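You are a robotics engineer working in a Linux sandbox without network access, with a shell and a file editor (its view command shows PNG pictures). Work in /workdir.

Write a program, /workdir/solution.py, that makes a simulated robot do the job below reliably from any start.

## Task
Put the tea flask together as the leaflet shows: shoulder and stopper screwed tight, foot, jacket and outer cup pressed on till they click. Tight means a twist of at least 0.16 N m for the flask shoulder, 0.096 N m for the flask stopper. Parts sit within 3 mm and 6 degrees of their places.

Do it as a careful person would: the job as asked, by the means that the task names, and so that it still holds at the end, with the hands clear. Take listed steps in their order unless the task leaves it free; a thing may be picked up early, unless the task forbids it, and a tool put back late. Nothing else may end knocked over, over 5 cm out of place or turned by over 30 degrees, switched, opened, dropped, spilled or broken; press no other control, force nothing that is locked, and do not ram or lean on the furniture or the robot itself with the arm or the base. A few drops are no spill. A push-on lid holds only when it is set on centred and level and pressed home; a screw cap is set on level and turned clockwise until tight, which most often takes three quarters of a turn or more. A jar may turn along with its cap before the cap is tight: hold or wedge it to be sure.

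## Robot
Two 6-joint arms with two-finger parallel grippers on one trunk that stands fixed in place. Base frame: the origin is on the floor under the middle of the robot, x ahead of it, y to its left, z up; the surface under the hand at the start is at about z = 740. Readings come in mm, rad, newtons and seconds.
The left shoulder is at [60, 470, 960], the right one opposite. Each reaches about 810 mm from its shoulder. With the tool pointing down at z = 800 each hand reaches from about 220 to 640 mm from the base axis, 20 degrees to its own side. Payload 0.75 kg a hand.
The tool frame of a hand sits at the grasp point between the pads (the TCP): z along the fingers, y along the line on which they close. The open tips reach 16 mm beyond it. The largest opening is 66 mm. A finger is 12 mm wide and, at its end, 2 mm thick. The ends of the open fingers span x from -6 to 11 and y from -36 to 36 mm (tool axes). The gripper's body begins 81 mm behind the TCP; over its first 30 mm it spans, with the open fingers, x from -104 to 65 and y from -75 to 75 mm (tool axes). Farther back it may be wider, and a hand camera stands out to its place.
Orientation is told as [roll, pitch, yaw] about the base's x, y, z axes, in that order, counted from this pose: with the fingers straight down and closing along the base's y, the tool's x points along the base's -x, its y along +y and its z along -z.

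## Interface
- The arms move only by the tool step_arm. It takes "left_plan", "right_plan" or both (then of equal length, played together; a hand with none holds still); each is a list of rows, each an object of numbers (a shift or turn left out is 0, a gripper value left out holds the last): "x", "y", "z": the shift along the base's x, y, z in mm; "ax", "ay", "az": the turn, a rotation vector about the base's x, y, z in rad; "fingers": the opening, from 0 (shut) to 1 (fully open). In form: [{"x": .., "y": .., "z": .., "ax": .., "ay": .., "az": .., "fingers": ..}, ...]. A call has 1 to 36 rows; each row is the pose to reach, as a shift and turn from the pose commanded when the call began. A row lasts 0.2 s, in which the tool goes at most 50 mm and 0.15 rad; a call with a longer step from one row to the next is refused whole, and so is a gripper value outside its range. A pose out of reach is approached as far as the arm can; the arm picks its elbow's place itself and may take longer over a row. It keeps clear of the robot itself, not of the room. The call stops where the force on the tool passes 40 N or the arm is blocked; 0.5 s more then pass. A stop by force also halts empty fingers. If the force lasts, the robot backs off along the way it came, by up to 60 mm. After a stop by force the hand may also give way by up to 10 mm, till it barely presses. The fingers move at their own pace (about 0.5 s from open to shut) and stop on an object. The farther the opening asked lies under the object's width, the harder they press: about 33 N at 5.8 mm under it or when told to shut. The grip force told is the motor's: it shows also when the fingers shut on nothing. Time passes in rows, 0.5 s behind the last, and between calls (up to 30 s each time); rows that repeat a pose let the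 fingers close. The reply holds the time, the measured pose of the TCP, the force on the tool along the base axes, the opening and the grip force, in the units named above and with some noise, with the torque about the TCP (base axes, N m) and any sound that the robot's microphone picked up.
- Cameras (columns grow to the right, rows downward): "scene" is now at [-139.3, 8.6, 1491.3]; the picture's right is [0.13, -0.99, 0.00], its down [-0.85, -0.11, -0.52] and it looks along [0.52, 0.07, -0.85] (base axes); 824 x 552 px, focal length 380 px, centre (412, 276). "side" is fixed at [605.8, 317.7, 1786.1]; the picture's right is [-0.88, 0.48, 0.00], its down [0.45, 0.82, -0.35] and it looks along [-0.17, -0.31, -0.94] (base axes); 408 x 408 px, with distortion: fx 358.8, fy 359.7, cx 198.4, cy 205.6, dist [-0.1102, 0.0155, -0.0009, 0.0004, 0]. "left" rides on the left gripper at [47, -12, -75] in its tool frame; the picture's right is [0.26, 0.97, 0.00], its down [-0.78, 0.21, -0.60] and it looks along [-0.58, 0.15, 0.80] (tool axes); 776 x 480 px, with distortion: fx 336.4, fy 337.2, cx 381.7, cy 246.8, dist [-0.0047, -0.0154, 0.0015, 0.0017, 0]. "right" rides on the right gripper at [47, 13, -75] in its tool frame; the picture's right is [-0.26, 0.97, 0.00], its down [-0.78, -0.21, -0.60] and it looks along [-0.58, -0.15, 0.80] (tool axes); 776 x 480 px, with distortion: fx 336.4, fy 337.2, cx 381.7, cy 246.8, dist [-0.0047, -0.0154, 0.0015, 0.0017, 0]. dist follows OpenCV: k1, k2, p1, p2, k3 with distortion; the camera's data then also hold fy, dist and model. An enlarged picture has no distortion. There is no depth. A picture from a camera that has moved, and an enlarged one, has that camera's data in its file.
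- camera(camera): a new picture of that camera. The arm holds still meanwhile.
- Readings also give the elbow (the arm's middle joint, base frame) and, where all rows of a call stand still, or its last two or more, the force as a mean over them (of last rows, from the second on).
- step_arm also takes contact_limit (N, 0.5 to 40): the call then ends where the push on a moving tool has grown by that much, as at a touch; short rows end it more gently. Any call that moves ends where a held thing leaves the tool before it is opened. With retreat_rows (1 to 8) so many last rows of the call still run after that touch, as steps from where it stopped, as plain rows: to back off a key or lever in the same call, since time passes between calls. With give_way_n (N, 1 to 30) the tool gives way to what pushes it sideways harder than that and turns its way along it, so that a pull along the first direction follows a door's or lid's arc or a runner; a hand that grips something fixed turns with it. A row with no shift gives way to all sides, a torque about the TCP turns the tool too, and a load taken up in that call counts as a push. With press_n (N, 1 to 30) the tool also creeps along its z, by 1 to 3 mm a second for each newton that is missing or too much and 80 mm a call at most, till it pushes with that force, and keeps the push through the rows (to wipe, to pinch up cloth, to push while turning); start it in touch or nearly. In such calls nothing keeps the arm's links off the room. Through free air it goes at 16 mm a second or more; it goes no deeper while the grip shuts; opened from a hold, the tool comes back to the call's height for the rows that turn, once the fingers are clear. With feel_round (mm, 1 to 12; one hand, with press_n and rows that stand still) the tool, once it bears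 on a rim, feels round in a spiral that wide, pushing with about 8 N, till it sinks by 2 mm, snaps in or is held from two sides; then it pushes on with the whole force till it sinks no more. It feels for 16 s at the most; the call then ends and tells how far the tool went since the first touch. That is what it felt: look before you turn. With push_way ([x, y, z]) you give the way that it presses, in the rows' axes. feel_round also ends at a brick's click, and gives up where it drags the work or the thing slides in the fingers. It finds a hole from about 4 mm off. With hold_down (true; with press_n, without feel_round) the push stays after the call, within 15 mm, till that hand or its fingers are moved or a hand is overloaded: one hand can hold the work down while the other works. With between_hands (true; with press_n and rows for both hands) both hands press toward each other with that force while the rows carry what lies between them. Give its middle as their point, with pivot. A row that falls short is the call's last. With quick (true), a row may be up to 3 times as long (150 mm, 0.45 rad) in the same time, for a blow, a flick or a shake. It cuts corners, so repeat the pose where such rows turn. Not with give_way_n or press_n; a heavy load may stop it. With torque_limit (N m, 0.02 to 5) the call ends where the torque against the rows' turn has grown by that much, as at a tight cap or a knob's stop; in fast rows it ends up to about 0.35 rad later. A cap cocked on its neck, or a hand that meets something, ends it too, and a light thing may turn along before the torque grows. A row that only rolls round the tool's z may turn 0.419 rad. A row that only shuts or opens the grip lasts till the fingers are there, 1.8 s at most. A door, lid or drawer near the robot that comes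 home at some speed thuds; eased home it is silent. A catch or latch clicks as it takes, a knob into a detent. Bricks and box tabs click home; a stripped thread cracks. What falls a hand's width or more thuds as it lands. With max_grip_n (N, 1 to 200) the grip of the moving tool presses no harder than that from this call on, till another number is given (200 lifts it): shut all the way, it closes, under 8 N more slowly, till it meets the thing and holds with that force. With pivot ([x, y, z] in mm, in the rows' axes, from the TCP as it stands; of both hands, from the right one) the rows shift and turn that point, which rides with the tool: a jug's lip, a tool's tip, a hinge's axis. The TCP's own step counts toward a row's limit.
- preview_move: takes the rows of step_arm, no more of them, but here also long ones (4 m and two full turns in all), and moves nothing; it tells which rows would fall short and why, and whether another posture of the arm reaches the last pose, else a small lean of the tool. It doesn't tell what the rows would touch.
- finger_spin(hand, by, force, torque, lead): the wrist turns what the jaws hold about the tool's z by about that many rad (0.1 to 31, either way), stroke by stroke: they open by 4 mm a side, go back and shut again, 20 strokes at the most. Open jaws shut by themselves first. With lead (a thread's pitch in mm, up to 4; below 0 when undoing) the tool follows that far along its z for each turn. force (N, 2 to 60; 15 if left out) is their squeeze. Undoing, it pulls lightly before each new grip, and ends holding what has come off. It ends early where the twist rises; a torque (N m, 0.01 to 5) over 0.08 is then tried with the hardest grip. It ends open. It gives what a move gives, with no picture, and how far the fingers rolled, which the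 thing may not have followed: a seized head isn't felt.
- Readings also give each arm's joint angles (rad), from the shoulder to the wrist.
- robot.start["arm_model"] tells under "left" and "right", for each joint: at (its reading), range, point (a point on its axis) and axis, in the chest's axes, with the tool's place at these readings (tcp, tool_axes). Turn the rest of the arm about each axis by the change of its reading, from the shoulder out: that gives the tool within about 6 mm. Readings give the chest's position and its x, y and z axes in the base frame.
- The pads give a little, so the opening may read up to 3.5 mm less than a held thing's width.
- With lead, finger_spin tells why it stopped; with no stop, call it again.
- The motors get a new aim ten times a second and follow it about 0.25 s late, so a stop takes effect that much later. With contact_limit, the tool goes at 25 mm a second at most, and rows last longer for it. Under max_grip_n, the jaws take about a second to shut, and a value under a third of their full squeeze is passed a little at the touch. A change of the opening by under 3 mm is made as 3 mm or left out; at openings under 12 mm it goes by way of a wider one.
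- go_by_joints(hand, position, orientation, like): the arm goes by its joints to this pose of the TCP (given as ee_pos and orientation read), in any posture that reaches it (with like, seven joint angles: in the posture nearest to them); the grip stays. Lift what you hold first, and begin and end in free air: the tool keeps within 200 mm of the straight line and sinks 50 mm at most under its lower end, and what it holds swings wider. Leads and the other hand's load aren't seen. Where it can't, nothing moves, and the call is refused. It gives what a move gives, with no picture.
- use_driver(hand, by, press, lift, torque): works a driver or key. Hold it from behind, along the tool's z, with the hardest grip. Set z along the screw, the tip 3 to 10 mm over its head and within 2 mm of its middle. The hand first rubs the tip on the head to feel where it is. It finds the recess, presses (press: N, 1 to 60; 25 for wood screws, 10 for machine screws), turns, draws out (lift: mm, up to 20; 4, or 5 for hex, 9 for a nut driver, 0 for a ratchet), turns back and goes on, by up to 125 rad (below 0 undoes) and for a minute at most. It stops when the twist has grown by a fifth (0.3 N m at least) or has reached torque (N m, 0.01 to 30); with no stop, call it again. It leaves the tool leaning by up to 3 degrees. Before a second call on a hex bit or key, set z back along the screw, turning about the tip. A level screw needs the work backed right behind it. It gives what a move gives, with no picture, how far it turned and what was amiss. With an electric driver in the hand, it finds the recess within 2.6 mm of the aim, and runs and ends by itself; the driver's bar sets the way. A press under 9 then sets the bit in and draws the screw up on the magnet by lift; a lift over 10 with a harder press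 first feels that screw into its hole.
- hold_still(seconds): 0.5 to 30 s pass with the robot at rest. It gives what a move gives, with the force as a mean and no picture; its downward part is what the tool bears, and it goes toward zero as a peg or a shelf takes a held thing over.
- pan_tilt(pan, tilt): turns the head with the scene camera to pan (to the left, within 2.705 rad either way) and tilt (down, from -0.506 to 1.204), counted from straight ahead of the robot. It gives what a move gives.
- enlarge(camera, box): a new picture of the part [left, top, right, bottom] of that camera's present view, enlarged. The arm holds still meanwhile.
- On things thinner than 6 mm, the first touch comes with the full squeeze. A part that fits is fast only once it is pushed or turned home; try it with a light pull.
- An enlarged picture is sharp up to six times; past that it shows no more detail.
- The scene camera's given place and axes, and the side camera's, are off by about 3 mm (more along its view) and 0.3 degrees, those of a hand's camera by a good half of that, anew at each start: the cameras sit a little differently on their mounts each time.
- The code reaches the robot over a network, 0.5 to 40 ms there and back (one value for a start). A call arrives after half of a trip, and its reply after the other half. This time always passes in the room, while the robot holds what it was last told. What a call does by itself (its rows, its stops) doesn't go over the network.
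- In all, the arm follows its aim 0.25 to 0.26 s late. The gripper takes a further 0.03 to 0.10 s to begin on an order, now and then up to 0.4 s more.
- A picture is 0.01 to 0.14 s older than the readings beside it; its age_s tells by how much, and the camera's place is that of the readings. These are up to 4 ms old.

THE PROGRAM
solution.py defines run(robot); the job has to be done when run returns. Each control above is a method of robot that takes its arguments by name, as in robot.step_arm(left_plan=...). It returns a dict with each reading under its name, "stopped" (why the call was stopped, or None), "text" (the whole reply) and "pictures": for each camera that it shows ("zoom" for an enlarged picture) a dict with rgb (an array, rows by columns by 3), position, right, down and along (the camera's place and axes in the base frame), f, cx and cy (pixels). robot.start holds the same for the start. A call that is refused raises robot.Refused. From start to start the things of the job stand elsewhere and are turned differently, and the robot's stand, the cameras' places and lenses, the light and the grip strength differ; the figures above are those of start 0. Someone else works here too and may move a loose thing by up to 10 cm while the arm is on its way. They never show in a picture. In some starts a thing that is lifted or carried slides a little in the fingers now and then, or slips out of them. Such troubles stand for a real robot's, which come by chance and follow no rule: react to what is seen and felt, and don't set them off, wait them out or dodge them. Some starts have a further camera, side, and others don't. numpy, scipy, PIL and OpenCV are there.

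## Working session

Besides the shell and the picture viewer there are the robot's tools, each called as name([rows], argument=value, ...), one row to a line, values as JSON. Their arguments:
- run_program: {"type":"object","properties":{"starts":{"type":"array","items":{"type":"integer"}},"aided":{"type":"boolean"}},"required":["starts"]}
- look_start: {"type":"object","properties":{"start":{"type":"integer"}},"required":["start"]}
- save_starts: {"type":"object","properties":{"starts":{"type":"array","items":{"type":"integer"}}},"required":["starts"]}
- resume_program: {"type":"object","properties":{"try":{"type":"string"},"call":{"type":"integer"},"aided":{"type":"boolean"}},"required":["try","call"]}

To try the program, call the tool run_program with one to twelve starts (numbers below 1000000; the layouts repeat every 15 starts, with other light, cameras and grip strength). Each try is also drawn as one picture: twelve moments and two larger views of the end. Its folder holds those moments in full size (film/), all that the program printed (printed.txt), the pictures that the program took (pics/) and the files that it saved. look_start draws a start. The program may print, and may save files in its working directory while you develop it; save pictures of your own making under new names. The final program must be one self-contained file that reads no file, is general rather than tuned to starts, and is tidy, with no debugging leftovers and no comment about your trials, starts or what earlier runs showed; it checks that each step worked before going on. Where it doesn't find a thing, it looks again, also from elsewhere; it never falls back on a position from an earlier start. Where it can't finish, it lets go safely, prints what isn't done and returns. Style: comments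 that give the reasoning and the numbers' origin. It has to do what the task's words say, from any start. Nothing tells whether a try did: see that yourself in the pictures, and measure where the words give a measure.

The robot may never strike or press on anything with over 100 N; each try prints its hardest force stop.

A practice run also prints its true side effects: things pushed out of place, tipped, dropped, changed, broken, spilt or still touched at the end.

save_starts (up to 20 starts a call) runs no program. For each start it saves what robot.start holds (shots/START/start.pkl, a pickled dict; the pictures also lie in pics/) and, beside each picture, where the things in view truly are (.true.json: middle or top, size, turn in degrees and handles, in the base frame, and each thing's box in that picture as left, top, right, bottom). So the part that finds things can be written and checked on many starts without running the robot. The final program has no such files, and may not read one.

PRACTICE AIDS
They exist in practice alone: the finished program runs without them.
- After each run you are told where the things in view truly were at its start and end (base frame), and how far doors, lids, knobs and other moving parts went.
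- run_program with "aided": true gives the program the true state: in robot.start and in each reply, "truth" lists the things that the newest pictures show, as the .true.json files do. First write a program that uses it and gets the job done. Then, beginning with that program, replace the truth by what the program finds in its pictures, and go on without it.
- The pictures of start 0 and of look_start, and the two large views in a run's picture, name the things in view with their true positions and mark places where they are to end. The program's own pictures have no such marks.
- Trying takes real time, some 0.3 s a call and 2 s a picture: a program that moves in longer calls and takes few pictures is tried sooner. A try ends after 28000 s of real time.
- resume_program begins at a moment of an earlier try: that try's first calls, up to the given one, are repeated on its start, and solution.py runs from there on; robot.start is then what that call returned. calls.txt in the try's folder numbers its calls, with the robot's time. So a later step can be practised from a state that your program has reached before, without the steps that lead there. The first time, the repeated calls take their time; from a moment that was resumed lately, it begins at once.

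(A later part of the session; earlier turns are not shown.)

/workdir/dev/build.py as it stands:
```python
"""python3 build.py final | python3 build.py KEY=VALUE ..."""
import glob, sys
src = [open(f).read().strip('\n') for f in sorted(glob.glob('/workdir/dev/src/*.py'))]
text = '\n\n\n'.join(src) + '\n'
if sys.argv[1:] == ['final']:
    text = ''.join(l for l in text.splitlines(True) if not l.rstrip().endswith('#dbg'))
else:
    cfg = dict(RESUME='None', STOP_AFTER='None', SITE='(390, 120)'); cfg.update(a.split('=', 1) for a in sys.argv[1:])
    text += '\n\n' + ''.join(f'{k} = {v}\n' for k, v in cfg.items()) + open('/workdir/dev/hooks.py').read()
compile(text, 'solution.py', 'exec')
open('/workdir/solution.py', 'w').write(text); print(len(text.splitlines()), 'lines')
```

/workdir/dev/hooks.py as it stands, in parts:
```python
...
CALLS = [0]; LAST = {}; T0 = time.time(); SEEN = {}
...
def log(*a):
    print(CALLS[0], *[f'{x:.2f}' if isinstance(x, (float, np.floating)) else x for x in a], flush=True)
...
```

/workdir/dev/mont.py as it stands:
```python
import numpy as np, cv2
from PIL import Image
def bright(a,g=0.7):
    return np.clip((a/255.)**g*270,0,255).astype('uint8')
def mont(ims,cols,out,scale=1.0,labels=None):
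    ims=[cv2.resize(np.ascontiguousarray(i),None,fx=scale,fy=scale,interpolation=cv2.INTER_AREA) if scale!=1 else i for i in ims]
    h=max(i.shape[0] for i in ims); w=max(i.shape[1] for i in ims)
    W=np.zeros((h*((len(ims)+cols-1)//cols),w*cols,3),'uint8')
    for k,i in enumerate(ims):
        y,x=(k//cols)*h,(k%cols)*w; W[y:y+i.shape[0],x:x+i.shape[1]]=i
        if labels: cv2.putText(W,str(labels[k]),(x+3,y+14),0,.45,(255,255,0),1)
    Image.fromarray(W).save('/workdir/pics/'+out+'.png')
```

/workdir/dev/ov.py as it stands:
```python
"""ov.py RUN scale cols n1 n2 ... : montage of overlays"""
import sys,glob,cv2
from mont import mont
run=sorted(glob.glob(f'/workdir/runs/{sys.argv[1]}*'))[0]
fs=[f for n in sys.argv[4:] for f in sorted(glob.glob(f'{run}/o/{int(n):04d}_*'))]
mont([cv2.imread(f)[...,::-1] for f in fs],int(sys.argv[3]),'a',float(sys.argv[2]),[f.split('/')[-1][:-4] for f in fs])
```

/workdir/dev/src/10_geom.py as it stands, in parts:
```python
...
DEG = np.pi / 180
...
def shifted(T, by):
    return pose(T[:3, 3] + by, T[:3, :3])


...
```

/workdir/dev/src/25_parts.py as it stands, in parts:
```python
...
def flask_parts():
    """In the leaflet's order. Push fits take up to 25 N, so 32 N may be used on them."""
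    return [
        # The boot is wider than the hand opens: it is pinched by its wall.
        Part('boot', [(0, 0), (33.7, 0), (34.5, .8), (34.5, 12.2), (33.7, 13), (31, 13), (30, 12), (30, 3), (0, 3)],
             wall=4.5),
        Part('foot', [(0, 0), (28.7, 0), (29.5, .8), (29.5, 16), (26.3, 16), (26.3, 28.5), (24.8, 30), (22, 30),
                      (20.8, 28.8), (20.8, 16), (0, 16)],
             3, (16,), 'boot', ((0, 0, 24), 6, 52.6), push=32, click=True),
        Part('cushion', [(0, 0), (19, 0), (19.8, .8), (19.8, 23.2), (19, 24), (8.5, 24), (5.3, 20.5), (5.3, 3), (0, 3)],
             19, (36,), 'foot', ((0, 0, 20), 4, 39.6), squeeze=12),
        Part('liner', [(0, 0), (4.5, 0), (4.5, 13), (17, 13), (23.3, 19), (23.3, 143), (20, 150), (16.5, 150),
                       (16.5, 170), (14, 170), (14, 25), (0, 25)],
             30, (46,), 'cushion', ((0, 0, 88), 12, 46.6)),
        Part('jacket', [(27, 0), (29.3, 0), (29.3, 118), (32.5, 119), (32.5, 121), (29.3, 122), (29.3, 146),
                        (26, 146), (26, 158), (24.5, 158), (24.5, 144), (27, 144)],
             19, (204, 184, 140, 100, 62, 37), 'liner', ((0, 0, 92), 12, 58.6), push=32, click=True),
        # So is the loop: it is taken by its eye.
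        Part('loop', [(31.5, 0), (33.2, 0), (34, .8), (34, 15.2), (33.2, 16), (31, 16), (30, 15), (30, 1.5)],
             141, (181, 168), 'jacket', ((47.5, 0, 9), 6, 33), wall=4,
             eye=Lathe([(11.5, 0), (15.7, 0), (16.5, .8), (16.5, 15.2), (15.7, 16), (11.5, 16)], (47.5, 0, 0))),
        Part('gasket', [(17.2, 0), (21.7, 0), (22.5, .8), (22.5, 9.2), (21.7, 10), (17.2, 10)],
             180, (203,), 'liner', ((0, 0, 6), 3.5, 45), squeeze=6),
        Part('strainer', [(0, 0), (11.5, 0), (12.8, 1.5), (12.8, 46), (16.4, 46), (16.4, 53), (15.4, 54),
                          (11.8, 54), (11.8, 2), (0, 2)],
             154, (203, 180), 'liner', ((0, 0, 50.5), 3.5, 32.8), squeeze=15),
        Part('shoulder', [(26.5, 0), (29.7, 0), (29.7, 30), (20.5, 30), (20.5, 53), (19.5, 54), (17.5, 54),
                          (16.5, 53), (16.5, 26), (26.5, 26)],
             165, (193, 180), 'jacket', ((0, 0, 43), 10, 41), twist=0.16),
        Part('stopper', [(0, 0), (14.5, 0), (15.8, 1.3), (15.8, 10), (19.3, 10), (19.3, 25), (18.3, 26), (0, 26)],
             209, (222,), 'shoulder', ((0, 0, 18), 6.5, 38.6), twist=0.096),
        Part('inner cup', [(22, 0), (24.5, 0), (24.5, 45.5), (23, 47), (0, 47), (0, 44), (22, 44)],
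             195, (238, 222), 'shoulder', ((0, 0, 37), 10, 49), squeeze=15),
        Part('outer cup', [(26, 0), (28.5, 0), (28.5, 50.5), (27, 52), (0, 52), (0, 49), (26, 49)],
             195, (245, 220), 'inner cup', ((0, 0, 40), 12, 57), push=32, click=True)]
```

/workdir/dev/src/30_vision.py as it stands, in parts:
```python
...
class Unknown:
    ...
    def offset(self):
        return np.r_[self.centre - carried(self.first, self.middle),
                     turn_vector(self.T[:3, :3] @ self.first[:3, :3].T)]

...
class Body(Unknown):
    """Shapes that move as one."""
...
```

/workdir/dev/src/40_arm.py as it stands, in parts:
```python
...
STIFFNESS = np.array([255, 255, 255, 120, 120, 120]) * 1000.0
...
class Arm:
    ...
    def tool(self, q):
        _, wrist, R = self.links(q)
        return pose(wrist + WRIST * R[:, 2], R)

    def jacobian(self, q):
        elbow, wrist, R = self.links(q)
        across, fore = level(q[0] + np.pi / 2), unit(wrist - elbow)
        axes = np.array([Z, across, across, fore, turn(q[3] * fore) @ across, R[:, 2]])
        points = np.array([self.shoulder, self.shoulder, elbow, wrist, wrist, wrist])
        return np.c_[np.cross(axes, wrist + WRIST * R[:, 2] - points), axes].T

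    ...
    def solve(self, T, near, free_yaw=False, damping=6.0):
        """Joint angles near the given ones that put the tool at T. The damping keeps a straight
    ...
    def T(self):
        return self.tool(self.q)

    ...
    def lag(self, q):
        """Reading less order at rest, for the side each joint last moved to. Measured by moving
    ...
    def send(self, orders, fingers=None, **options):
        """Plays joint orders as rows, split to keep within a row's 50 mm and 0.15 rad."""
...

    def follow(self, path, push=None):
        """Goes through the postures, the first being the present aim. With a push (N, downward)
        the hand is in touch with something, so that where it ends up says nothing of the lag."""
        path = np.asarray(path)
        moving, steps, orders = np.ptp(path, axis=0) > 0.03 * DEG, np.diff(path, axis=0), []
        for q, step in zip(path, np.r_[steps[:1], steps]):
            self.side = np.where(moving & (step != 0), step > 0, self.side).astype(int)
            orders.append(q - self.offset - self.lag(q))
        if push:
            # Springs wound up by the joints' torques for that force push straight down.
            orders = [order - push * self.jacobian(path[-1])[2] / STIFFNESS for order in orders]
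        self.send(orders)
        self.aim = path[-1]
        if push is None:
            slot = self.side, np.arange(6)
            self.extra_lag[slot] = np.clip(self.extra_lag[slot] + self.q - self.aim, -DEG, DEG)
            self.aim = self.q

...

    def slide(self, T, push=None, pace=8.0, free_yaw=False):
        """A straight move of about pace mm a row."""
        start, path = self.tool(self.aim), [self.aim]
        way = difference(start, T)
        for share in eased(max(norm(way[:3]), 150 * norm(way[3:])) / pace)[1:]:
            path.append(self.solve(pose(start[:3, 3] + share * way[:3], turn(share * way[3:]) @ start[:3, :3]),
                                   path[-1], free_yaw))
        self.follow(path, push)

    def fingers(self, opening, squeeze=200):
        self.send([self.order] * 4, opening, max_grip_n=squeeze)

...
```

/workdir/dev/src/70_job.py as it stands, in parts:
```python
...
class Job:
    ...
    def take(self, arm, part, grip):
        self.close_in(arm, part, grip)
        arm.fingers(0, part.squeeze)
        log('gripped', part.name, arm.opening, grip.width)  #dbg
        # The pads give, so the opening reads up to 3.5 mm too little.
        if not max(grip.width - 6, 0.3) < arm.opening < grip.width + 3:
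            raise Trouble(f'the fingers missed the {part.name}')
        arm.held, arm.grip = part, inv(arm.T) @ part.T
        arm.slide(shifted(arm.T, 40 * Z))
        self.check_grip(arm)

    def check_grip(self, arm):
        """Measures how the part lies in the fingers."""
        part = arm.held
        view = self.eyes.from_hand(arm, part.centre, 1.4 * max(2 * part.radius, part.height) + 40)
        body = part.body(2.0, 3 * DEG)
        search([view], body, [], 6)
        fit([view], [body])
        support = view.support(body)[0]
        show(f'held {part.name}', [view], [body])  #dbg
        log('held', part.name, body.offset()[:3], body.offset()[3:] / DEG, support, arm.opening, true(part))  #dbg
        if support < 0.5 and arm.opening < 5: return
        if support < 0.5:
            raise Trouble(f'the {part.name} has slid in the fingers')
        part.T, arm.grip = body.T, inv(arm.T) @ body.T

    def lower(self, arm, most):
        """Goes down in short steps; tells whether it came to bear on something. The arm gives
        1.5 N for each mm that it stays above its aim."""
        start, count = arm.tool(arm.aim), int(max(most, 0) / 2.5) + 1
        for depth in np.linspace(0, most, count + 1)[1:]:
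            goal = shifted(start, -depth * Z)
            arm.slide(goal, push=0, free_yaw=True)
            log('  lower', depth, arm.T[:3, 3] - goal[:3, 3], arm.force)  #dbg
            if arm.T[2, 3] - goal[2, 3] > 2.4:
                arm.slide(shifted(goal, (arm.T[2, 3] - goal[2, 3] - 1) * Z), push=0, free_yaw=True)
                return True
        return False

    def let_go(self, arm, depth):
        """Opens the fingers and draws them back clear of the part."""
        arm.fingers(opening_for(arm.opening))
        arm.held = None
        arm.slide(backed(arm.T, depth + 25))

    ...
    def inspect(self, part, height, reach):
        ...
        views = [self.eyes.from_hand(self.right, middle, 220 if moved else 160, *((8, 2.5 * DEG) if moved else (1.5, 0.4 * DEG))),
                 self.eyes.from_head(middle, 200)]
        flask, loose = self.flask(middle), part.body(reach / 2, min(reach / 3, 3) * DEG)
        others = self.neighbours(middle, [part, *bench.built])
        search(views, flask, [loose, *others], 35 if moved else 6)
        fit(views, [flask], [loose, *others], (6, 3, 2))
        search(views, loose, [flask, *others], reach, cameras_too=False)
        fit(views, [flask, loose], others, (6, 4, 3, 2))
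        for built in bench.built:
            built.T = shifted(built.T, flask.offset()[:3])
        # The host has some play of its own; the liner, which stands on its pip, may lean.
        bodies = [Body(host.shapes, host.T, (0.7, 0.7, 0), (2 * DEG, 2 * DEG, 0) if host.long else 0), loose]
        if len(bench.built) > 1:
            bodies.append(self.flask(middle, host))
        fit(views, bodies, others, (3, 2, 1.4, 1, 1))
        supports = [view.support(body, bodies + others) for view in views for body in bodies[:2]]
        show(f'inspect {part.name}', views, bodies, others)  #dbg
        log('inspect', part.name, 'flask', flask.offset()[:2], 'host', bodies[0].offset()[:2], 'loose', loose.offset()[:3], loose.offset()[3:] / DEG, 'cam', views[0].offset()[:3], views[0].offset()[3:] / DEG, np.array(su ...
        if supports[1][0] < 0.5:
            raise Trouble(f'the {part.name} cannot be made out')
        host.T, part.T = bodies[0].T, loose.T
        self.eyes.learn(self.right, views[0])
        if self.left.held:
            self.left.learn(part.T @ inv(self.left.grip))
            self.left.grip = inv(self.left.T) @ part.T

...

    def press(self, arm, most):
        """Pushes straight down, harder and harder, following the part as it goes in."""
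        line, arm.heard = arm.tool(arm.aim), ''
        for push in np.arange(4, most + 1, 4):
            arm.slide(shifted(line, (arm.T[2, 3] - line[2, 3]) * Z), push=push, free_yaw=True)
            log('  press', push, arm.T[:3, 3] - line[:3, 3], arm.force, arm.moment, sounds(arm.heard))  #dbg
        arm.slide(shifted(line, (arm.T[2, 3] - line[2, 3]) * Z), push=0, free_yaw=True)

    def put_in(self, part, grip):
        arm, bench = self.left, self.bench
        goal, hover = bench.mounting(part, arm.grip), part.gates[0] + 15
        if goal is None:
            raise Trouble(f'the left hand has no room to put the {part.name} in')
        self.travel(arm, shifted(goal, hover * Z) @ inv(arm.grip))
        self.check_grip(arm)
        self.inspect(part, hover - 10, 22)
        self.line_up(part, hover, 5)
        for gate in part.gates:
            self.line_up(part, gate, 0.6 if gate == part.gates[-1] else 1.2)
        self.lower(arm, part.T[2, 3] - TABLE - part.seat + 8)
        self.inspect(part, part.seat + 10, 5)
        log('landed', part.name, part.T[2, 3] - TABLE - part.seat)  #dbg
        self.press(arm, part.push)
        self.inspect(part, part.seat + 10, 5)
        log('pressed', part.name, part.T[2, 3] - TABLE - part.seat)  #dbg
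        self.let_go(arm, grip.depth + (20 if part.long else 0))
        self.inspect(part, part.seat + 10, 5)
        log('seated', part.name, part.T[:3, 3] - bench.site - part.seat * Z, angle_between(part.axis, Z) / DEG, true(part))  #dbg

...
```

run_program(starts=[0], aided=true)

```text
start 0: the program ran to its end; ended at 272 s after 225 calls; force stops 0; side effects: none; picture: runs/009_start0/film.png
truly, at the start (base frame, mm): flask boot middle [537.0, 70.0, 746.0], turned 22.0 degrees; liner cushion middle [631.0, 151.0, 752.0], turned -52.0 degrees; steel liner middle [375.0, 269.0, 764.0], turned -146.0 degrees; carry loop middle [457.0, -291.0, 748.0], turned 63.0 degrees; neck gasket middle [393.0, -18.0, 745.0], turned 147.0 degrees; tea strainer middle [522.0, -10.0, 767.0], turned -5.0 degrees; inner cup middle [449.0, -174.0, 764.0], turned 50.0 degrees; flask foot middle [537.0, 203.0, 755.0], turned -169.0 degrees; flask jacket middle [277.0, 268.0, 772.0], turned 101.0 degrees; flask shoulder middle [291.0, -50.0, 767.0], turned 9.0 degrees; flask stopper middle [609.0, -89.0, 753.0], turned -34.0 degrees; outer cup middle [377.0, 471.0, 766.0], turned -74.0 degrees; liner block middle [610.0, 290.0, 752.0], turned -90.0 degrees
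truly, at the end (base frame, mm): flask boot middle [390.0, 122.0, 746.0], turned 14.0 degrees; liner cushion middle [390.0, 122.0, 772.0], turned 4.0 degrees; steel liner middle [560.0, 484.0, 764.0], turned -113.0 degrees; carry loop middle [457.0, -291.0, 748.0], turned 63.0 degrees; neck gasket middle [393.0, -18.0, 745.0], turned 147.0 degrees; tea strainer middle [522.0, -10.0, 767.0], turned -5.0 degrees; inner cup middle [449.0, -174.0, 764.0], turned 50.0 degrees; flask foot middle [390.0, 122.0, 759.0], turned -109.0 degrees; flask jacket middle [277.0, 268.0, 772.0], turned 101.0 degrees; flask shoulder middle [291.0, -50.0, 767.0], turned 9.0 degrees; flask stopper middle [609.0, -89.0, 753.0], turned -34.0 degrees; outer cup middle [377.0, 471.0, 766.0], turned -74.0 degrees; liner block middle [610.0, 290.0, 752.0], turned -90.0 degrees; flask leaflet middle [793.0, -64.0, 873.0], turned -91.0 degrees
 [-2.10 -2.01  0.19] [ 0.00  0.10 -0.22] [ 0.98 91.00  0.89 58.00  0.80 89.00  0.99 44.00]
195   line 51 [-3.68 -2.02  2.85] 0.49 [ 1.44 -1.29  2.33]
195   line 36 [-3.68 -2.02 17.85] 0.49 [ 1.44 -1.29  2.33]
198 inspect cushion flask [-0.09 -0.06] host [-0.04  0.02] loose [ 0.09  0.50 -0.35] [-0.56  0.51  0.00] cam [0.39 0.41 0.21] [-0.02  0.14 -0.01] [  0.97 100.00   0.96  79.00   0.70  82.00   0.99  39.00]
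198   line 36 [-1.03  0.04 -0.96] 0.93 [ 0.17 -0.99  1.95]
201 inspect cushion flask [-0.02  0.00] host [0.13 0.03] loose [ 0.06 -0.28 -0.32] [-0.10  0.14  0.00] cam [0.22 0.20 0.26] [-0.07  0.04 -0.01] [  0.97 102.00   0.95  79.00   0.72  82.00   0.99  36.00]
201   line 36 [ 0.24  0.94 -1.06] 0.06 [-4.33  5.04  0.96]
204 inspect cushion flask [-0.22  0.01] host [ 0.12 -0.00] loose [-0.01 -0.02  0.10] [-0.13 -0.13  0.00] cam [-0.01  0.08  0.12] [-0.08 -0.01  0.01] [ 0.97 99.00  0.95 77.00  0.72 83.00  0.98 37.00]
204   line 36 [ 0.81 -0.46 -0.76] 0.30 [-5.18  5.95  1.14]
207 inspect cushion flask [-0.06  0.08] host [0.19 0.09] loose [0.09 0.19 0.01] [-0.03  0.04 -0.00] cam [0.01 0.05 0.13] [-0.07 -0.04  0.01] [  0.96 102.00   0.96  76.00   0.70  83.00   0.99  36.00]
207   line 36 [ 0.19 -0.85 -1.34] 0.19 [-5.09  6.00  0.79]
208   lower 2.37 [ 0.29  0.17 -0.78] [ 0.21 -0.05  1.66]
209   lower 4.73 [-0.32  0.69 -1.08] [-1.01  1.63  1.56]
210   lower 7.10 [ 0.26 -0.09  0.21] [ 1.25 -1.04  2.43]
211   lower 9.46 [-0.44 -0.29  0.21] [ 1.32 -1.00  2.18]
212   lower 11.83 [-0.55 -0.10  0.69] [ 1.38 -1.20  2.03]
213   lower 14.20 [-0.56  0.02  0.40] [-0.63  0.75  3.48]
214   lower 16.56 [-0.16 -0.21  2.58] [-0.57  2.03  6.82]
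217 inspect cushion flask [ 0.10 -0.36] host [-0.19 -0.04] loose [-0.35 -0.48 -0.10] [-0.85  1.11 -0.01] cam [0.09 0.19 0.23] [-0.08  0.03  0.01] [ 0.90 85.00  1.00 33.00  0.80 50.00  0.00  0.00]
217 landed cushion 1.67
218   press 4 [-1.09  0.30  1.09] [ 4.46 -4.83 -1.43] [-0.13 -0.22  0.00] []
221 inspect cushion flask [-0.43  0.28] host [-0.08 -0.09] loose [-0.06  0.08 -0.15] [-0.12 -0.08  0.00] cam [0.33 0.15 0.45] [-0.11  0.07 -0.05] [ 0.91 79.00  1.00 31.00  0.85 42.00  0.00  0.00]
221 pressed cushion 1.94
225 inspect cushion flask [ 0.46 -0.30] host [-0.05 -0.20] loose [ 2.26 -0.58 -1.72] [-0.59 -0.11  0.01] cam [0.06 0.37 0.22] [-0.18 -0.04  0.04] [  0.93 100.00   0.97  64.00   0.82  90.00   0.98  53.00]
225 seated cushion [ 0.59 -1.15  1.36] 1.73 TRUE [390.0, 122.0, 772.0] size [40.0, 38.0, 24.0] tilt 0 yaw 4.0 z [760.0, 784.0]
```

```bash
cd /workdir/dev && grep -v "miss\|sight\|locate" ../runs/009*/printed.txt | sed 's/ cam \[[^]]*\] \[[^]]*\]//' | sed -n '9,200p' | head -90 | cut -c1-190
```

```text
50   lower 13.85 [0.48 0.16 0.78] [2.28 0.04 5.16]
51   lower 16.15 [1.28 0.26 2.87] [ 0.52 -0.38  6.20]
56 ferry boot left lean 0.00 [532.63  74.72 746.50] -> [390.00 120.00 740.00]
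70 gripped boot 2.00 4.50
72 held boot [-1.85 -2.60 -0.84] [ 0.44  2.73 -0.00] 0.33 2.00 TRUE [533.0, 72.0, 788.0] size [69.0, 69.0, 13.0] tilt 1 yaw 23.0 z [781.0, 796.0]
75   lower 2.31 [-0.62  0.50 -1.06] [ 1.06 -0.36  2.16]
76   lower 4.62 [-0.26  0.07 -0.37] [ 1.12 -0.65  2.34]
77   lower 6.92 [-0.30  0.05 -0.27] [ 0.86 -0.81  1.99]
78   lower 9.23 [-0.52  0.11 -0.56] [ 0.38 -0.49  1.95]
79   lower 11.54 [-0.26  0.20  0.44] [0.60 0.52 3.77]
80   lower 13.85 [-0.07 -0.02  2.73] [-1.08  1.97  7.66]
85 ==== checkpoint foot sim 96.2 real 86 cpu 3
95 gripped foot 51.20 52.60
97 held foot [ 0.52 -0.90  0.22] [0.01 0.14 0.00] 0.95 51.20 TRUE [537.0, 202.0, 793.0] size [59.0, 59.0, 30.0] tilt 1 yaw -169.0 z [778.0, 808.0]
99 held foot [-0.04 -0.13  0.19] [-0.32  0.16  0.00] 0.93 51.20 TRUE [388.0, 119.0, 785.0] size [59.0, 59.0, 30.0] tilt 0 yaw -105.0 z [770.0, 800.0]
103 inspect foot flask [ 0.70 -0.03] host [-0.32  0.08] loose [ 0.52 -0.85 -0.72] [ 0.46  0.48 -0.01] [  0.93 102.00   0.99 117.00   0.79 123.00   0.93  86.00]
103   line 31 [-1.69 -1.24 -0.65] 0.86 [ 1.39 -1.56  2.02]
103   line 16 [-1.69 -1.24 14.35] 0.86 [ 1.39 -1.56  2.02]
106 inspect foot flask [0.81 0.04] host [0.42 0.10] loose [ 0.21 -0.01  0.11] [-0.37 -0.49  0.00] [  0.94 142.00   0.98 154.00   0.80 121.00   0.94  78.00]
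106   line 16 [-1.13 -0.24  0.95] 0.59 [ 1.32 -1.20  2.34]
109 inspect foot flask [-0.01 -0.05] host [0.41 0.14] loose [-0.14 -0.18  0.09] [-0.03  0.02 -0.00] [  0.92 137.00   0.99 155.00   0.87 120.00   0.89  79.00]
109   line 16 [-0.95 -0.07 -1.10] 0.28 [-5.77  5.15  0.77]
112 inspect foot flask [-0.84 -0.20] host [0.57 0.14] loose [-0.01  0.22 -0.04] [-0.12 -0.01  0.00] [  0.93 137.00   0.98 150.00   0.79 122.00   0.88  80.00]
112   line 16 [ 1.06  0.37 -0.44] 0.08 [-5.84  5.65  0.98]
115 inspect foot flask [-0.71 -0.22] host [0.59 0.16] loose [ 0.01 -0.24 -0.47] [0.16 0.13 0.00] [  0.94 138.00   0.98 153.00   0.81 122.00   0.88  80.00]
115   line 16 [ 1.23  0.87 -0.03] 0.23 [ 4.93 -4.36 -3.95]
118 inspect foot flask [-0.51  0.00] host [0.51 0.07] loose [-0.27  0.15  0.19] [ 0.04  0.07 -0.00] [  0.91 137.00   0.97 154.00   0.79 121.00   0.93  79.00]
118   line 16 [ 0.50 -0.96  1.52] 0.17 [ 6.30 -6.27 -3.08]
121 inspect foot flask [0.28 0.07] host [0.19 0.01] loose [ 0.38 -0.20  0.27] [-0.20 -0.27  0.00] [  0.92 136.00   0.99 156.00   0.87 120.00   0.90  76.00]
121   line 16 [-1.65 -0.53 -0.57] 0.44 [ 1.53 -1.73  1.83]
124 inspect foot flask [-0.57 -0.19] host [0.45 0.17] loose [-0.14  0.05 -0.17] [ 0.03 -0.05 -0.00] [  0.92 140.00   0.98 154.00   0.85 120.00   0.87  80.00]
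124   line 16 [ 0.44  0.95 -1.80] 0.32 [-5.23  5.27  0.86]
125   lower 2.40 [ 0.42 -0.42  2.10] [ 1.46 -1.84  2.29]
126   lower 4.80 [ 0.60 -0.52  2.51] [ 1.05 -1.34  2.05]
129 inspect foot flask [-0.55 -0.08] host [0.50 0.09] loose [-0.17 -0.13 -0.03] [0.12 0.14 0.00] [  0.92 141.00   0.98 154.00   0.82 120.00   0.80  79.00]
129 landed foot 9.08
130   press 4 [ 0.48 -0.61  1.19] [ 3.00 -3.48 -3.14] [-0.09 -0.12 -0.05] []
131   press 8 [-0.23  0.38  0.32] [ 4.06 -4.35 -2.00] [-0.11 -0.06  0.03] []
132   press 12 [-1.32  0.21 -0.86] [ 2.10 -3.47 10.84] [0.19 0.21 0.00] []
133   press 16 [-1.52 -0.19 -1.96] [ 0.69 -2.74 14.04] [-0.01 -0.04  0.02] []
134   press 20 [-1.53 -0.29 -2.94] [ 1.18 -3.60 16.76] [0.17 0.10 0.01] []
135   !! step_arm ['heard: snap'] None
135   press 24 [-4.05  1.03 -8.86] [ 1.80 -5.03 18.34] [-0.54 -0.26 -0.06] ['heard: snap']
136   press 28 [-3.95  0.84 -8.97] [ 0.30 -1.24 27.92] [-0.62 -0.08 -0.03] ['heard: snapt: 154.1']
137   press 32 [-3.86  0.84 -9.17] [-4.41  3.02 38.38] [-0.93 -0.43 -0.03] ['heard: snapt: 154.1']
140 inspect foot flask [-0.07  1.49] host [-0.07  0.19] loose [0.55 0.26 2.35] [-0.62  0.18  0.00] [  0.96 129.00   1.00  93.00   0.92  81.00   0.69  16.00]
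140 pressed foot 1.66
144 inspect foot flask [-0.87  0.49] host [ 0.23 -0.04] loose [-0.83  1.10 -0.39] [-0.52 -0.08  0.00] [  0.93 137.00   0.98 131.00   0.93 104.00   0.83 100.00]
144 seated foot [-0.35 -0.56  1.22] 0.78 TRUE [390.0, 122.0, 759.0] size [59.0, 59.0, 30.0] tilt 0 yaw -108.0 z [744.0, 774.0]
144 ==== checkpoint cushion sim 161.6 real 148 cpu 6
144 ferry cushion left lean 37.00 [626.25 156.83 752.00] -> [470.00 280.00 740.00]
161 gripped cushion 38.00 39.60
163 held cushion [ 1.28 -0.79 -1.11] [ 0.17 -0.50 -0.00] 0.95 37.30 TRUE [630.0, 150.0, 791.0] size [40.0, 38.0, 24.0] tilt 0 yaw -58.0 z [779.0, 803.0]
166   lower 2.31 [-0.13  0.14  0.26] [-3.26  1.87  3.09]
167   lower 4.62 [-0.05  0.15  0.23] [-3.37  1.65  3.03]
168   lower 6.92 [0.13 0.41 0.30] [-3.35  0.90  2.82]
169   lower 9.23 [-0.48  0.53 -1.09] [-3.89  2.04  2.77]
170   lower 11.54 [-0.50  0.61 -0.44] [-4.52  1.14  2.92]
171   lower 13.85 [-0.40  0.70 -0.65] [-4.12  2.33  2.90]
172   lower 16.15 [0.53 1.12 1.29] [-4.37  1.37  4.28]
173   lower 18.46 [1.20 0.64 2.71] [-6.86  3.10  8.11]
187 gripped cushion 37.00 39.60
189 held cushion [ 0.45 -0.50 -0.88] [ 0.41 -0.08 -0.00] 0.97 37.00 TRUE [479.0, 275.0, 790.0] size [40.0, 38.0, 24.0] tilt 0 yaw -56.0 z [777.0, 802.0]
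191 held cushion [-0.10 -0.14  0.16] [-0.52  0.64 -0.00] 0.96 37.00 TRUE [386.0, 121.0, 805.0] size [40.0, 38.0, 24.0] tilt 1 yaw 7.0 z [793.0, 817.0]
195 inspect cushion flask [-0.53  0.15] host [ 0.45 -0.13] loose [-2.44 -0.28  2.41] [ 0.35 -0.61  0.00] [ 0.98 91.00  0.89 58.00  0.80 89.00  0.99 44.00]
195   line 51 [-3.68 -2.02  2.85] 0.49 [ 1.44 -1.29  2.33]
195   line 36 [-3.68 -2.02 17.85] 0.49 [ 1.44 -1.29  2.33]
198 inspect cushion flask [-0.09 -0.06] host [-0.04  0.02] loose [ 0.09  0.50 -0.35] [-0.56  0.51  0.00] [  0.97 100.00   0.96  79.00   0.70  82.00   0.99  39.00]
198   line 36 [-1.03  0.04 -0.96] 0.93 [ 0.17 -0.99  1.95]
201 inspect cushion flask [-0.02  0.00] host [0.13 0.03] loose [ 0.06 -0.28 -0.32] [-0.10  0.14  0.00] [  0.97 102.00   0.95  79.00   0.72  82.00   0.99  36.00]
201   line 36 [ 0.24  0.94 -1.06] 0.06 [-4.33  5.04  0.96]
204 inspect cushion flask [-0.22  0.01] host [ 0.12 -0.00] loose [-0.01 -0.02  0.10] [-0.13 -0.13  0.00] [ 0.97 99.00  0.95 77.00  0.72 83.00  0.98 37.00]
204   line 36 [ 0.81 -0.46 -0.76] 0.30 [-5.18  5.95  1.14]
207 inspect cushion flask [-0.06  0.08] host [0.19 0.09] loose [0.09 0.19 0.01] [-0.03  0.04 -0.00] [  0.96 102.00   0.96  76.00   0.70  83.00   0.99  36.00]
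207   line 36 [ 0.19 -0.85 -1.34] 0.19 [-5.09  6.00  0.79]
208   lower 2.37 [ 0.29  0.17 -0.78] [ 0.21 -0.05  1.66]
209   lower 4.73 [-0.32  0.69 -1.08] [-1.01  1.63  1.56]
210   lower 7.10 [ 0.26 -0.09  0.21] [ 1.25 -1.04  2.43]
211   lower 9.46 [-0.44 -0.29  0.21] [ 1.32 -1.00  2.18]
212   lower 11.83 [-0.55 -0.10  0.69] [ 1.38 -1.20  2.03]
213   lower 14.20 [-0.56  0.02  0.40] [-0.63  0.75  3.48]
214   lower 16.56 [-0.16 -0.21  2.58] [-0.57  2.03  6.82]
217 inspect cushion flask [ 0.10 -0.36] host [-0.19 -0.04] loose [-0.35 -0.48 -0.10] [-0.85  1.11 -0.01] [ 0.90 85.00  1.00 33.00  0.80 50.00  0.00  0.00]
217 landed cushion 1.67
218   press 4 [-1.09  0.30  1.09] [ 4.46 -4.83 -1.43] [-0.13 -0.22  0.00] []
221 inspect cushion flask [-0.43  0.28] host [-0.08 -0.09] loose [-0.06  0.08 -0.15] [-0.12 -0.08  0.00] [ 0.91 79.00  1.00 31.00  0.85 42.00  0.00  0.00]
221 pressed cushion 1.94
225 inspect cushion flask [ 0.46 -0.30] host [-0.05 -0.20] loose [ 2.26 -0.58 -1.72] [-0.59 -0.11  0.01] [  0.93 100.00   0.97  64.00   0.82  90.00   0.98  53.00]
225 seated cushion [ 0.59 -1.15  1.36] 1.73 TRUE [390.0, 122.0, 772.0] size [40.0, 38.0, 24.0] tilt 0 yaw 4.0 z [760.0, 784.0]
```

```bash
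cd /workdir/dev && python3 - <<'E'
s=open('src/40_arm.py').read()
s=s.replace('''        path = np.asarray(path)
''','''        path = np.asarray(path)
        was = self.side, self.q  #dbg
''')
s=s.replace('''        self.aim = path[-1]
        if push is None:''','''        self.aim = path[-1]
        trace(self, was, path, push)  #dbg
        if push is None:''')
s=s.replace('''        if push:
            # Springs wound up by the joints' torques for that force push straight down.
            orders = [order - push * self.jacobian(path[-1])[2] / STIFFNESS for order in orders]
''','')
s=s.replace('''    def follow(self, path, push=None):
        """Goes through the postures, the first being the present aim. With a push (N, downward)
        the hand is in touch with something, so that where it ends up says nothing of the lag."""''','''    def follow(self, path, touching=False):
        """Goes through the postures, the first being the present aim. Where the hand may be
        touching something, the place at which it ends up says nothing of the lag."""''')
s=s.replace("trace(self, was, path, push)","trace(self, was, path, touching)").replace("if push is None:","if not touching:")
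s=s.replace("def slide(self, T, push=None, pace","def slide(self, T, touching=False, pace").replace("self.follow(path, push)","self.follow(path, touching)")
s=s.replace('''    def fingers(self''','''    def bear(self, T, push):
        """Stays at T and pushes straight down with about that many N: each joint is ordered on
        by as much as winds its spring up to the torque for that force."""
        self.aim = self.solve(T, self.aim, free_yaw=True)
        order = self.aim - self.offset - self.lag(self.aim) - push * self.jacobian(self.aim)[2] / STIFFNESS
        self.send(np.linspace(self.order, order, 4)[1:])

    def fingers(self''')
open('src/40_arm.py','w').write(s)

s=open('src/70_job.py').read()
a=s.index('    def lower(self'); b=s.index('    def let_go')
s=s[:a]+'''    def lower(self, arm, most):
        """Goes down in short steps; tells whether it came to bear on something. In free air
        the force reading is steady to about 1 N, and a touch adds 1.5 N for each mm."""
        start, free = arm.tool(arm.aim), []
        for depth in np.arange(1.5, most + 2.5, 2.5):
            arm.slide(shifted(start, -depth * Z), touching=True, free_yaw=True)
            log('  lower', depth, arm.T[:3, 3] - start[:3, 3] + depth * Z, arm.force)  #dbg
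            free.append(arm.force[2])
            if arm.force[2] > np.median(free) + 3.2 or arm.T[2, 3] - start[2, 3] + depth > 5:
                arm.bear(shifted(start, (arm.T[2, 3] - start[2, 3]) * Z), 2)
                return True
        return False

'''+s[b:]
a=s.index('    def press(self'); b=s.index('    def put_in')
s=s[:a]+'''    def press(self, arm, most):
        """Pushes straight down, harder and harder, following the part as it goes in."""
        line, arm.heard = arm.tool(arm.aim), ''
        for push in np.arange(4, most + 1, 4):
            arm.bear(shifted(line, (arm.T[2, 3] - line[2, 3]) * Z), push)
            log('  press', push, arm.T[:3, 3] - line[:3, 3], arm.force, arm.moment)  #dbg
            if 'snap' in arm.heard:
                break
        arm.bear(shifted(line, (arm.T[2, 3] - line[2, 3]) * Z), 0)

'''+s[b:]
s=s.replace('''        self.check_grip(arm)

    def check_grip''','''        # Pinched by its wall, a rubber part is out of shape, and the opening is all there is to go by.
        if grip.width != part.wall:
            self.check_grip(arm)

    def check_grip''').replace("        if support < 0.5 and arm.opening < 5: return\n","")
s=s.replace('''        for built in bench.built:
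            built.T = shifted(built.T, flask.offset()[:3])
        # The host has some play of its own; the liner, which stands on its pip, may lean.
        bodies = [Body(host.shapes, host.T, (0.7, 0.7, 0), (2 * DEG, 2 * DEG, 0) if host.long else 0), loose]
        if len(bench.built) > 1:
            bodies.append(self.flask(middle, host))
''','''        # The host has some play of its own; the liner, which stands on its pip, may lean.
        slid, lean = flask.offset()[:3], (2 * DEG, 2 * DEG, 0) if host.name == 'liner' else 0
        bodies = [Body(host.shapes, shifted(host.T, slid), (1, 1, 0), lean), loose]
        if len(bench.built) > 1:
            flask = self.flask(middle, host)
            flask.T = shifted(flask.T, slid)
            bodies.append(flask)
''')
s=s.replace('''        host.T, part.T = bodies[0].T, loose.T
''','''        for built in bench.built:
            built.T = shifted(built.T, flask.offset()[:3])
        host.T, part.T = bodies[0].T, loose.T
''')
open('src/70_job.py','w').write(s)
s=open('src/25_parts.py').read()
s=s.replace("(30, 3), (0, 3)]","(30, 4), (0, 4)]").replace(" 3, (16,), 'boot'"," 4, (16,), 'boot'").replace("19, (36,)","20, (37,)").replace("30, (46,)","31, (47,)")
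s=s.replace("19, (204, 184, 140, 100, 62, 37)","20, (205, 185, 140, 100, 63, 38)").replace("141, (181, 168)","142, (182, 169)").replace("180, (203,)","181, (204,)").replace("154, (203, 180)","155, (204, 181)")
s=s.replace("165, (193, 180)","166, (194, 181)").replace("209, (222,)","210, (223,)").replace("195, (238, 222)","196, (239, 223)").replace("195, (245, 220)","196, (246, 221)")
open('src/25_parts.py','w').write(s)
E
cat >> hooks.py <<'E'
def trace(arm, was, path, touching):
    with open('trace.pkl', 'ab') as f: pickle.dump(dict(call=CALLS[0], arm=arm.name, side0=was[0], side=arm.side, q0=was[1], aim0=path[0], aim=path[-1], q=arm.q, lag=arm.read - arm.order, touching=touching, n=len(path)), f)
E
python3 build.py STOP_AFTER="'jacket'"
```

```text
1393 lines
```

run_program(starts=[0], aided=true)

```text
start 0: the program crashed; ended at 128 s after 98 calls; force stops 0; side effects: tf foot is still touched; picture: runs/010_start0/film.png
truly, at the start (base frame, mm): flask boot middle [537.0, 70.0, 746.0], turned 22.0 degrees; liner cushion middle [631.0, 151.0, 752.0], turned -52.0 degrees; steel liner middle [375.0, 269.0, 764.0], turned -146.0 degrees; carry loop middle [457.0, -291.0, 748.0], turned 63.0 degrees; neck gasket middle [393.0, -18.0, 745.0], turned 147.0 degrees; tea strainer middle [522.0, -10.0, 767.0], turned -5.0 degrees; inner cup middle [449.0, -174.0, 764.0], turned 50.0 degrees; flask foot middle [537.0, 203.0, 755.0], turned -169.0 degrees; flask jacket middle [277.0, 268.0, 772.0], turned 101.0 degrees; flask shoulder middle [291.0, -50.0, 767.0], turned 9.0 degrees; flask stopper middle [609.0, -89.0, 753.0], turned -34.0 degrees; outer cup middle [377.0, 471.0, 766.0], turned -74.0 degrees; liner block middle [610.0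, 290.0, 752.0], turned -90.0 degrees
truly, at the end (base frame, mm): flask boot middle [394.0, 118.0, 746.0], turned 15.0 degrees; liner cushion middle [631.0, 151.0, 752.0], turned -52.0 degrees; steel liner middle [562.0, 483.0, 764.0], turned -113.0 degrees; carry loop middle [457.0, -291.0, 748.0], turned 63.0 degrees; neck gasket middle [393.0, -18.0, 745.0], turned 147.0 degrees; tea strainer middle [522.0, -10.0, 767.0], turned -5.0 degrees; inner cup middle [449.0, -174.0, 764.0], turned 50.0 degrees; flask foot middle [393.0, 116.0, 788.0], turned -105.0 degrees; flask jacket middle [277.0, 268.0, 772.0], turned 101.0 degrees; flask shoulder middle [291.0, -50.0, 767.0], turned 9.0 degrees; flask stopper middle [609.0, -89.0, 753.0], turned -34.0 degrees; outer cup middle [377.0, 471.0, 766.0], turned -74.0 degrees; liner block middle [610.0, 290.0, 752.0], turned -90.0 degrees; flask leaflet middle [793.0, -64.0, 873.0], turned -91.0 degrees
71
62 sight left boot [0.09 0.48 0.59] [0.23 0.03 0.02] body [-0.00 -0.00] support 0.93 145
62   miss 0 [ 0.56 -1.07  1.00] 0.51
63 gripped boot 2.00 4.50
67   lower 1.50 [-0.04  0.02 -0.49] [ 0.35 -0.70  2.28]
68   lower 4.00 [-0.07  0.04 -0.02] [ 0.93 -1.01  1.86]
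69   lower 6.50 [-0.10  0.06 -0.40] [ 0.74 -1.24  2.22]
70   lower 9.00 [-0.04 -0.20 -0.63] [ 0.79 -0.98  2.23]
71   lower 11.50 [-0.28 -0.10 -0.33] [ 0.65 -1.06  2.69]
72   lower 14.00 [-0.12 -0.24 -0.83] [ 0.93 -1.11  2.29]
73   lower 16.50 [ 0.06 -0.34  1.56] [-0.75  0.91  6.56]
78 locate boot [-2.99  2.01] (0.814861787488971, 125)
78 ==== checkpoint foot sim 94.3 real 82 cpu 3
83 sight left foot [ 0.50  2.54 -1.26] [-2.12 -0.66  0.27] body [-0.01  0.01] support 0.96 174
83   miss 47.00 [ 0.11 -1.73  1.68] 2.09
83   miss 18.00 [  0.11  -1.73 -27.32] 2.09
85 sight left foot [-0.39  0.99 -0.49] [-0.27 -0.16  0.09] body [ 0.00 -0.00] support 0.96 221
85   miss 18.00 [-1.97  0.28  0.04] 0.59
85   miss 0 [ -1.97   0.28 -17.96] 0.59
87 sight left foot [-0.05  0.08  0.15] [-0.06  0.05  0.01] body [ 0.00 -0.00] support 0.93 214
87   miss 0 [-0.50  0.06 -2.36] 0.20
89 sight left foot [ 0.04 -0.15 -0.20] [-0.11 -0.04 -0.01] body [-0.00  0.00] support 0.92 214
89   miss 0 [0.84 0.04 1.62] 0.20
90 gripped foot 51.20 52.60
92 held foot [-0.02 -0.17 -0.06] [ 0.21 -0.13 -0.00] 0.95 51.20 TRUE [536.0, 203.0, 794.0] size [59.0, 59.0, 30.0] tilt 0 yaw -170.0 z [778.0, 809.0]
94 held foot [-0.09 -0.11  0.17] [-0.29  0.14 -0.00] 0.93 51.20 TRUE [393.0, 116.0, 788.0] size [59.0, 59.0, 30.0] tilt 0 yaw -105.0 z [772.0, 803.0]
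98 inspect foot flask [0.53 0.56] host [-0.45  0.01] loose [-13.51  -6.12   1.12] [ 0.67  1.18 -0.02] cam [-9.06  8.24  2.64] [ 0.37 -0.61  1.13] [  0.87 102.00   0.49 137.00   0.77  92.00   0.59 112.00]
Traceback (most recent call last):
  File "solution.py", line 1331, in run
    job.mount(part)
    ~~~~~~~~~^^^^^^
  File "solution.py", line 1310, in mount
    self.put_in(part, grip)
    ~~~~~~~~~~~^^^^^^^^^^^^
  File "solution.py", line 1288, in put_in
    self.inspect(part, hover - 10, 22)
    ~~~~~~~~~~~~^^^^^^^^^^^^^^^^^^^^^^
  File "solution.py", line 1242, in inspect
    raise Trouble(f'the {part.name} cannot be made out')
<run_path>.Trouble: the foot cannot be made out
```

```bash
cd /workdir/dev && python3 ov.py 010 0.9 1 98
```

```text
(no output)
```

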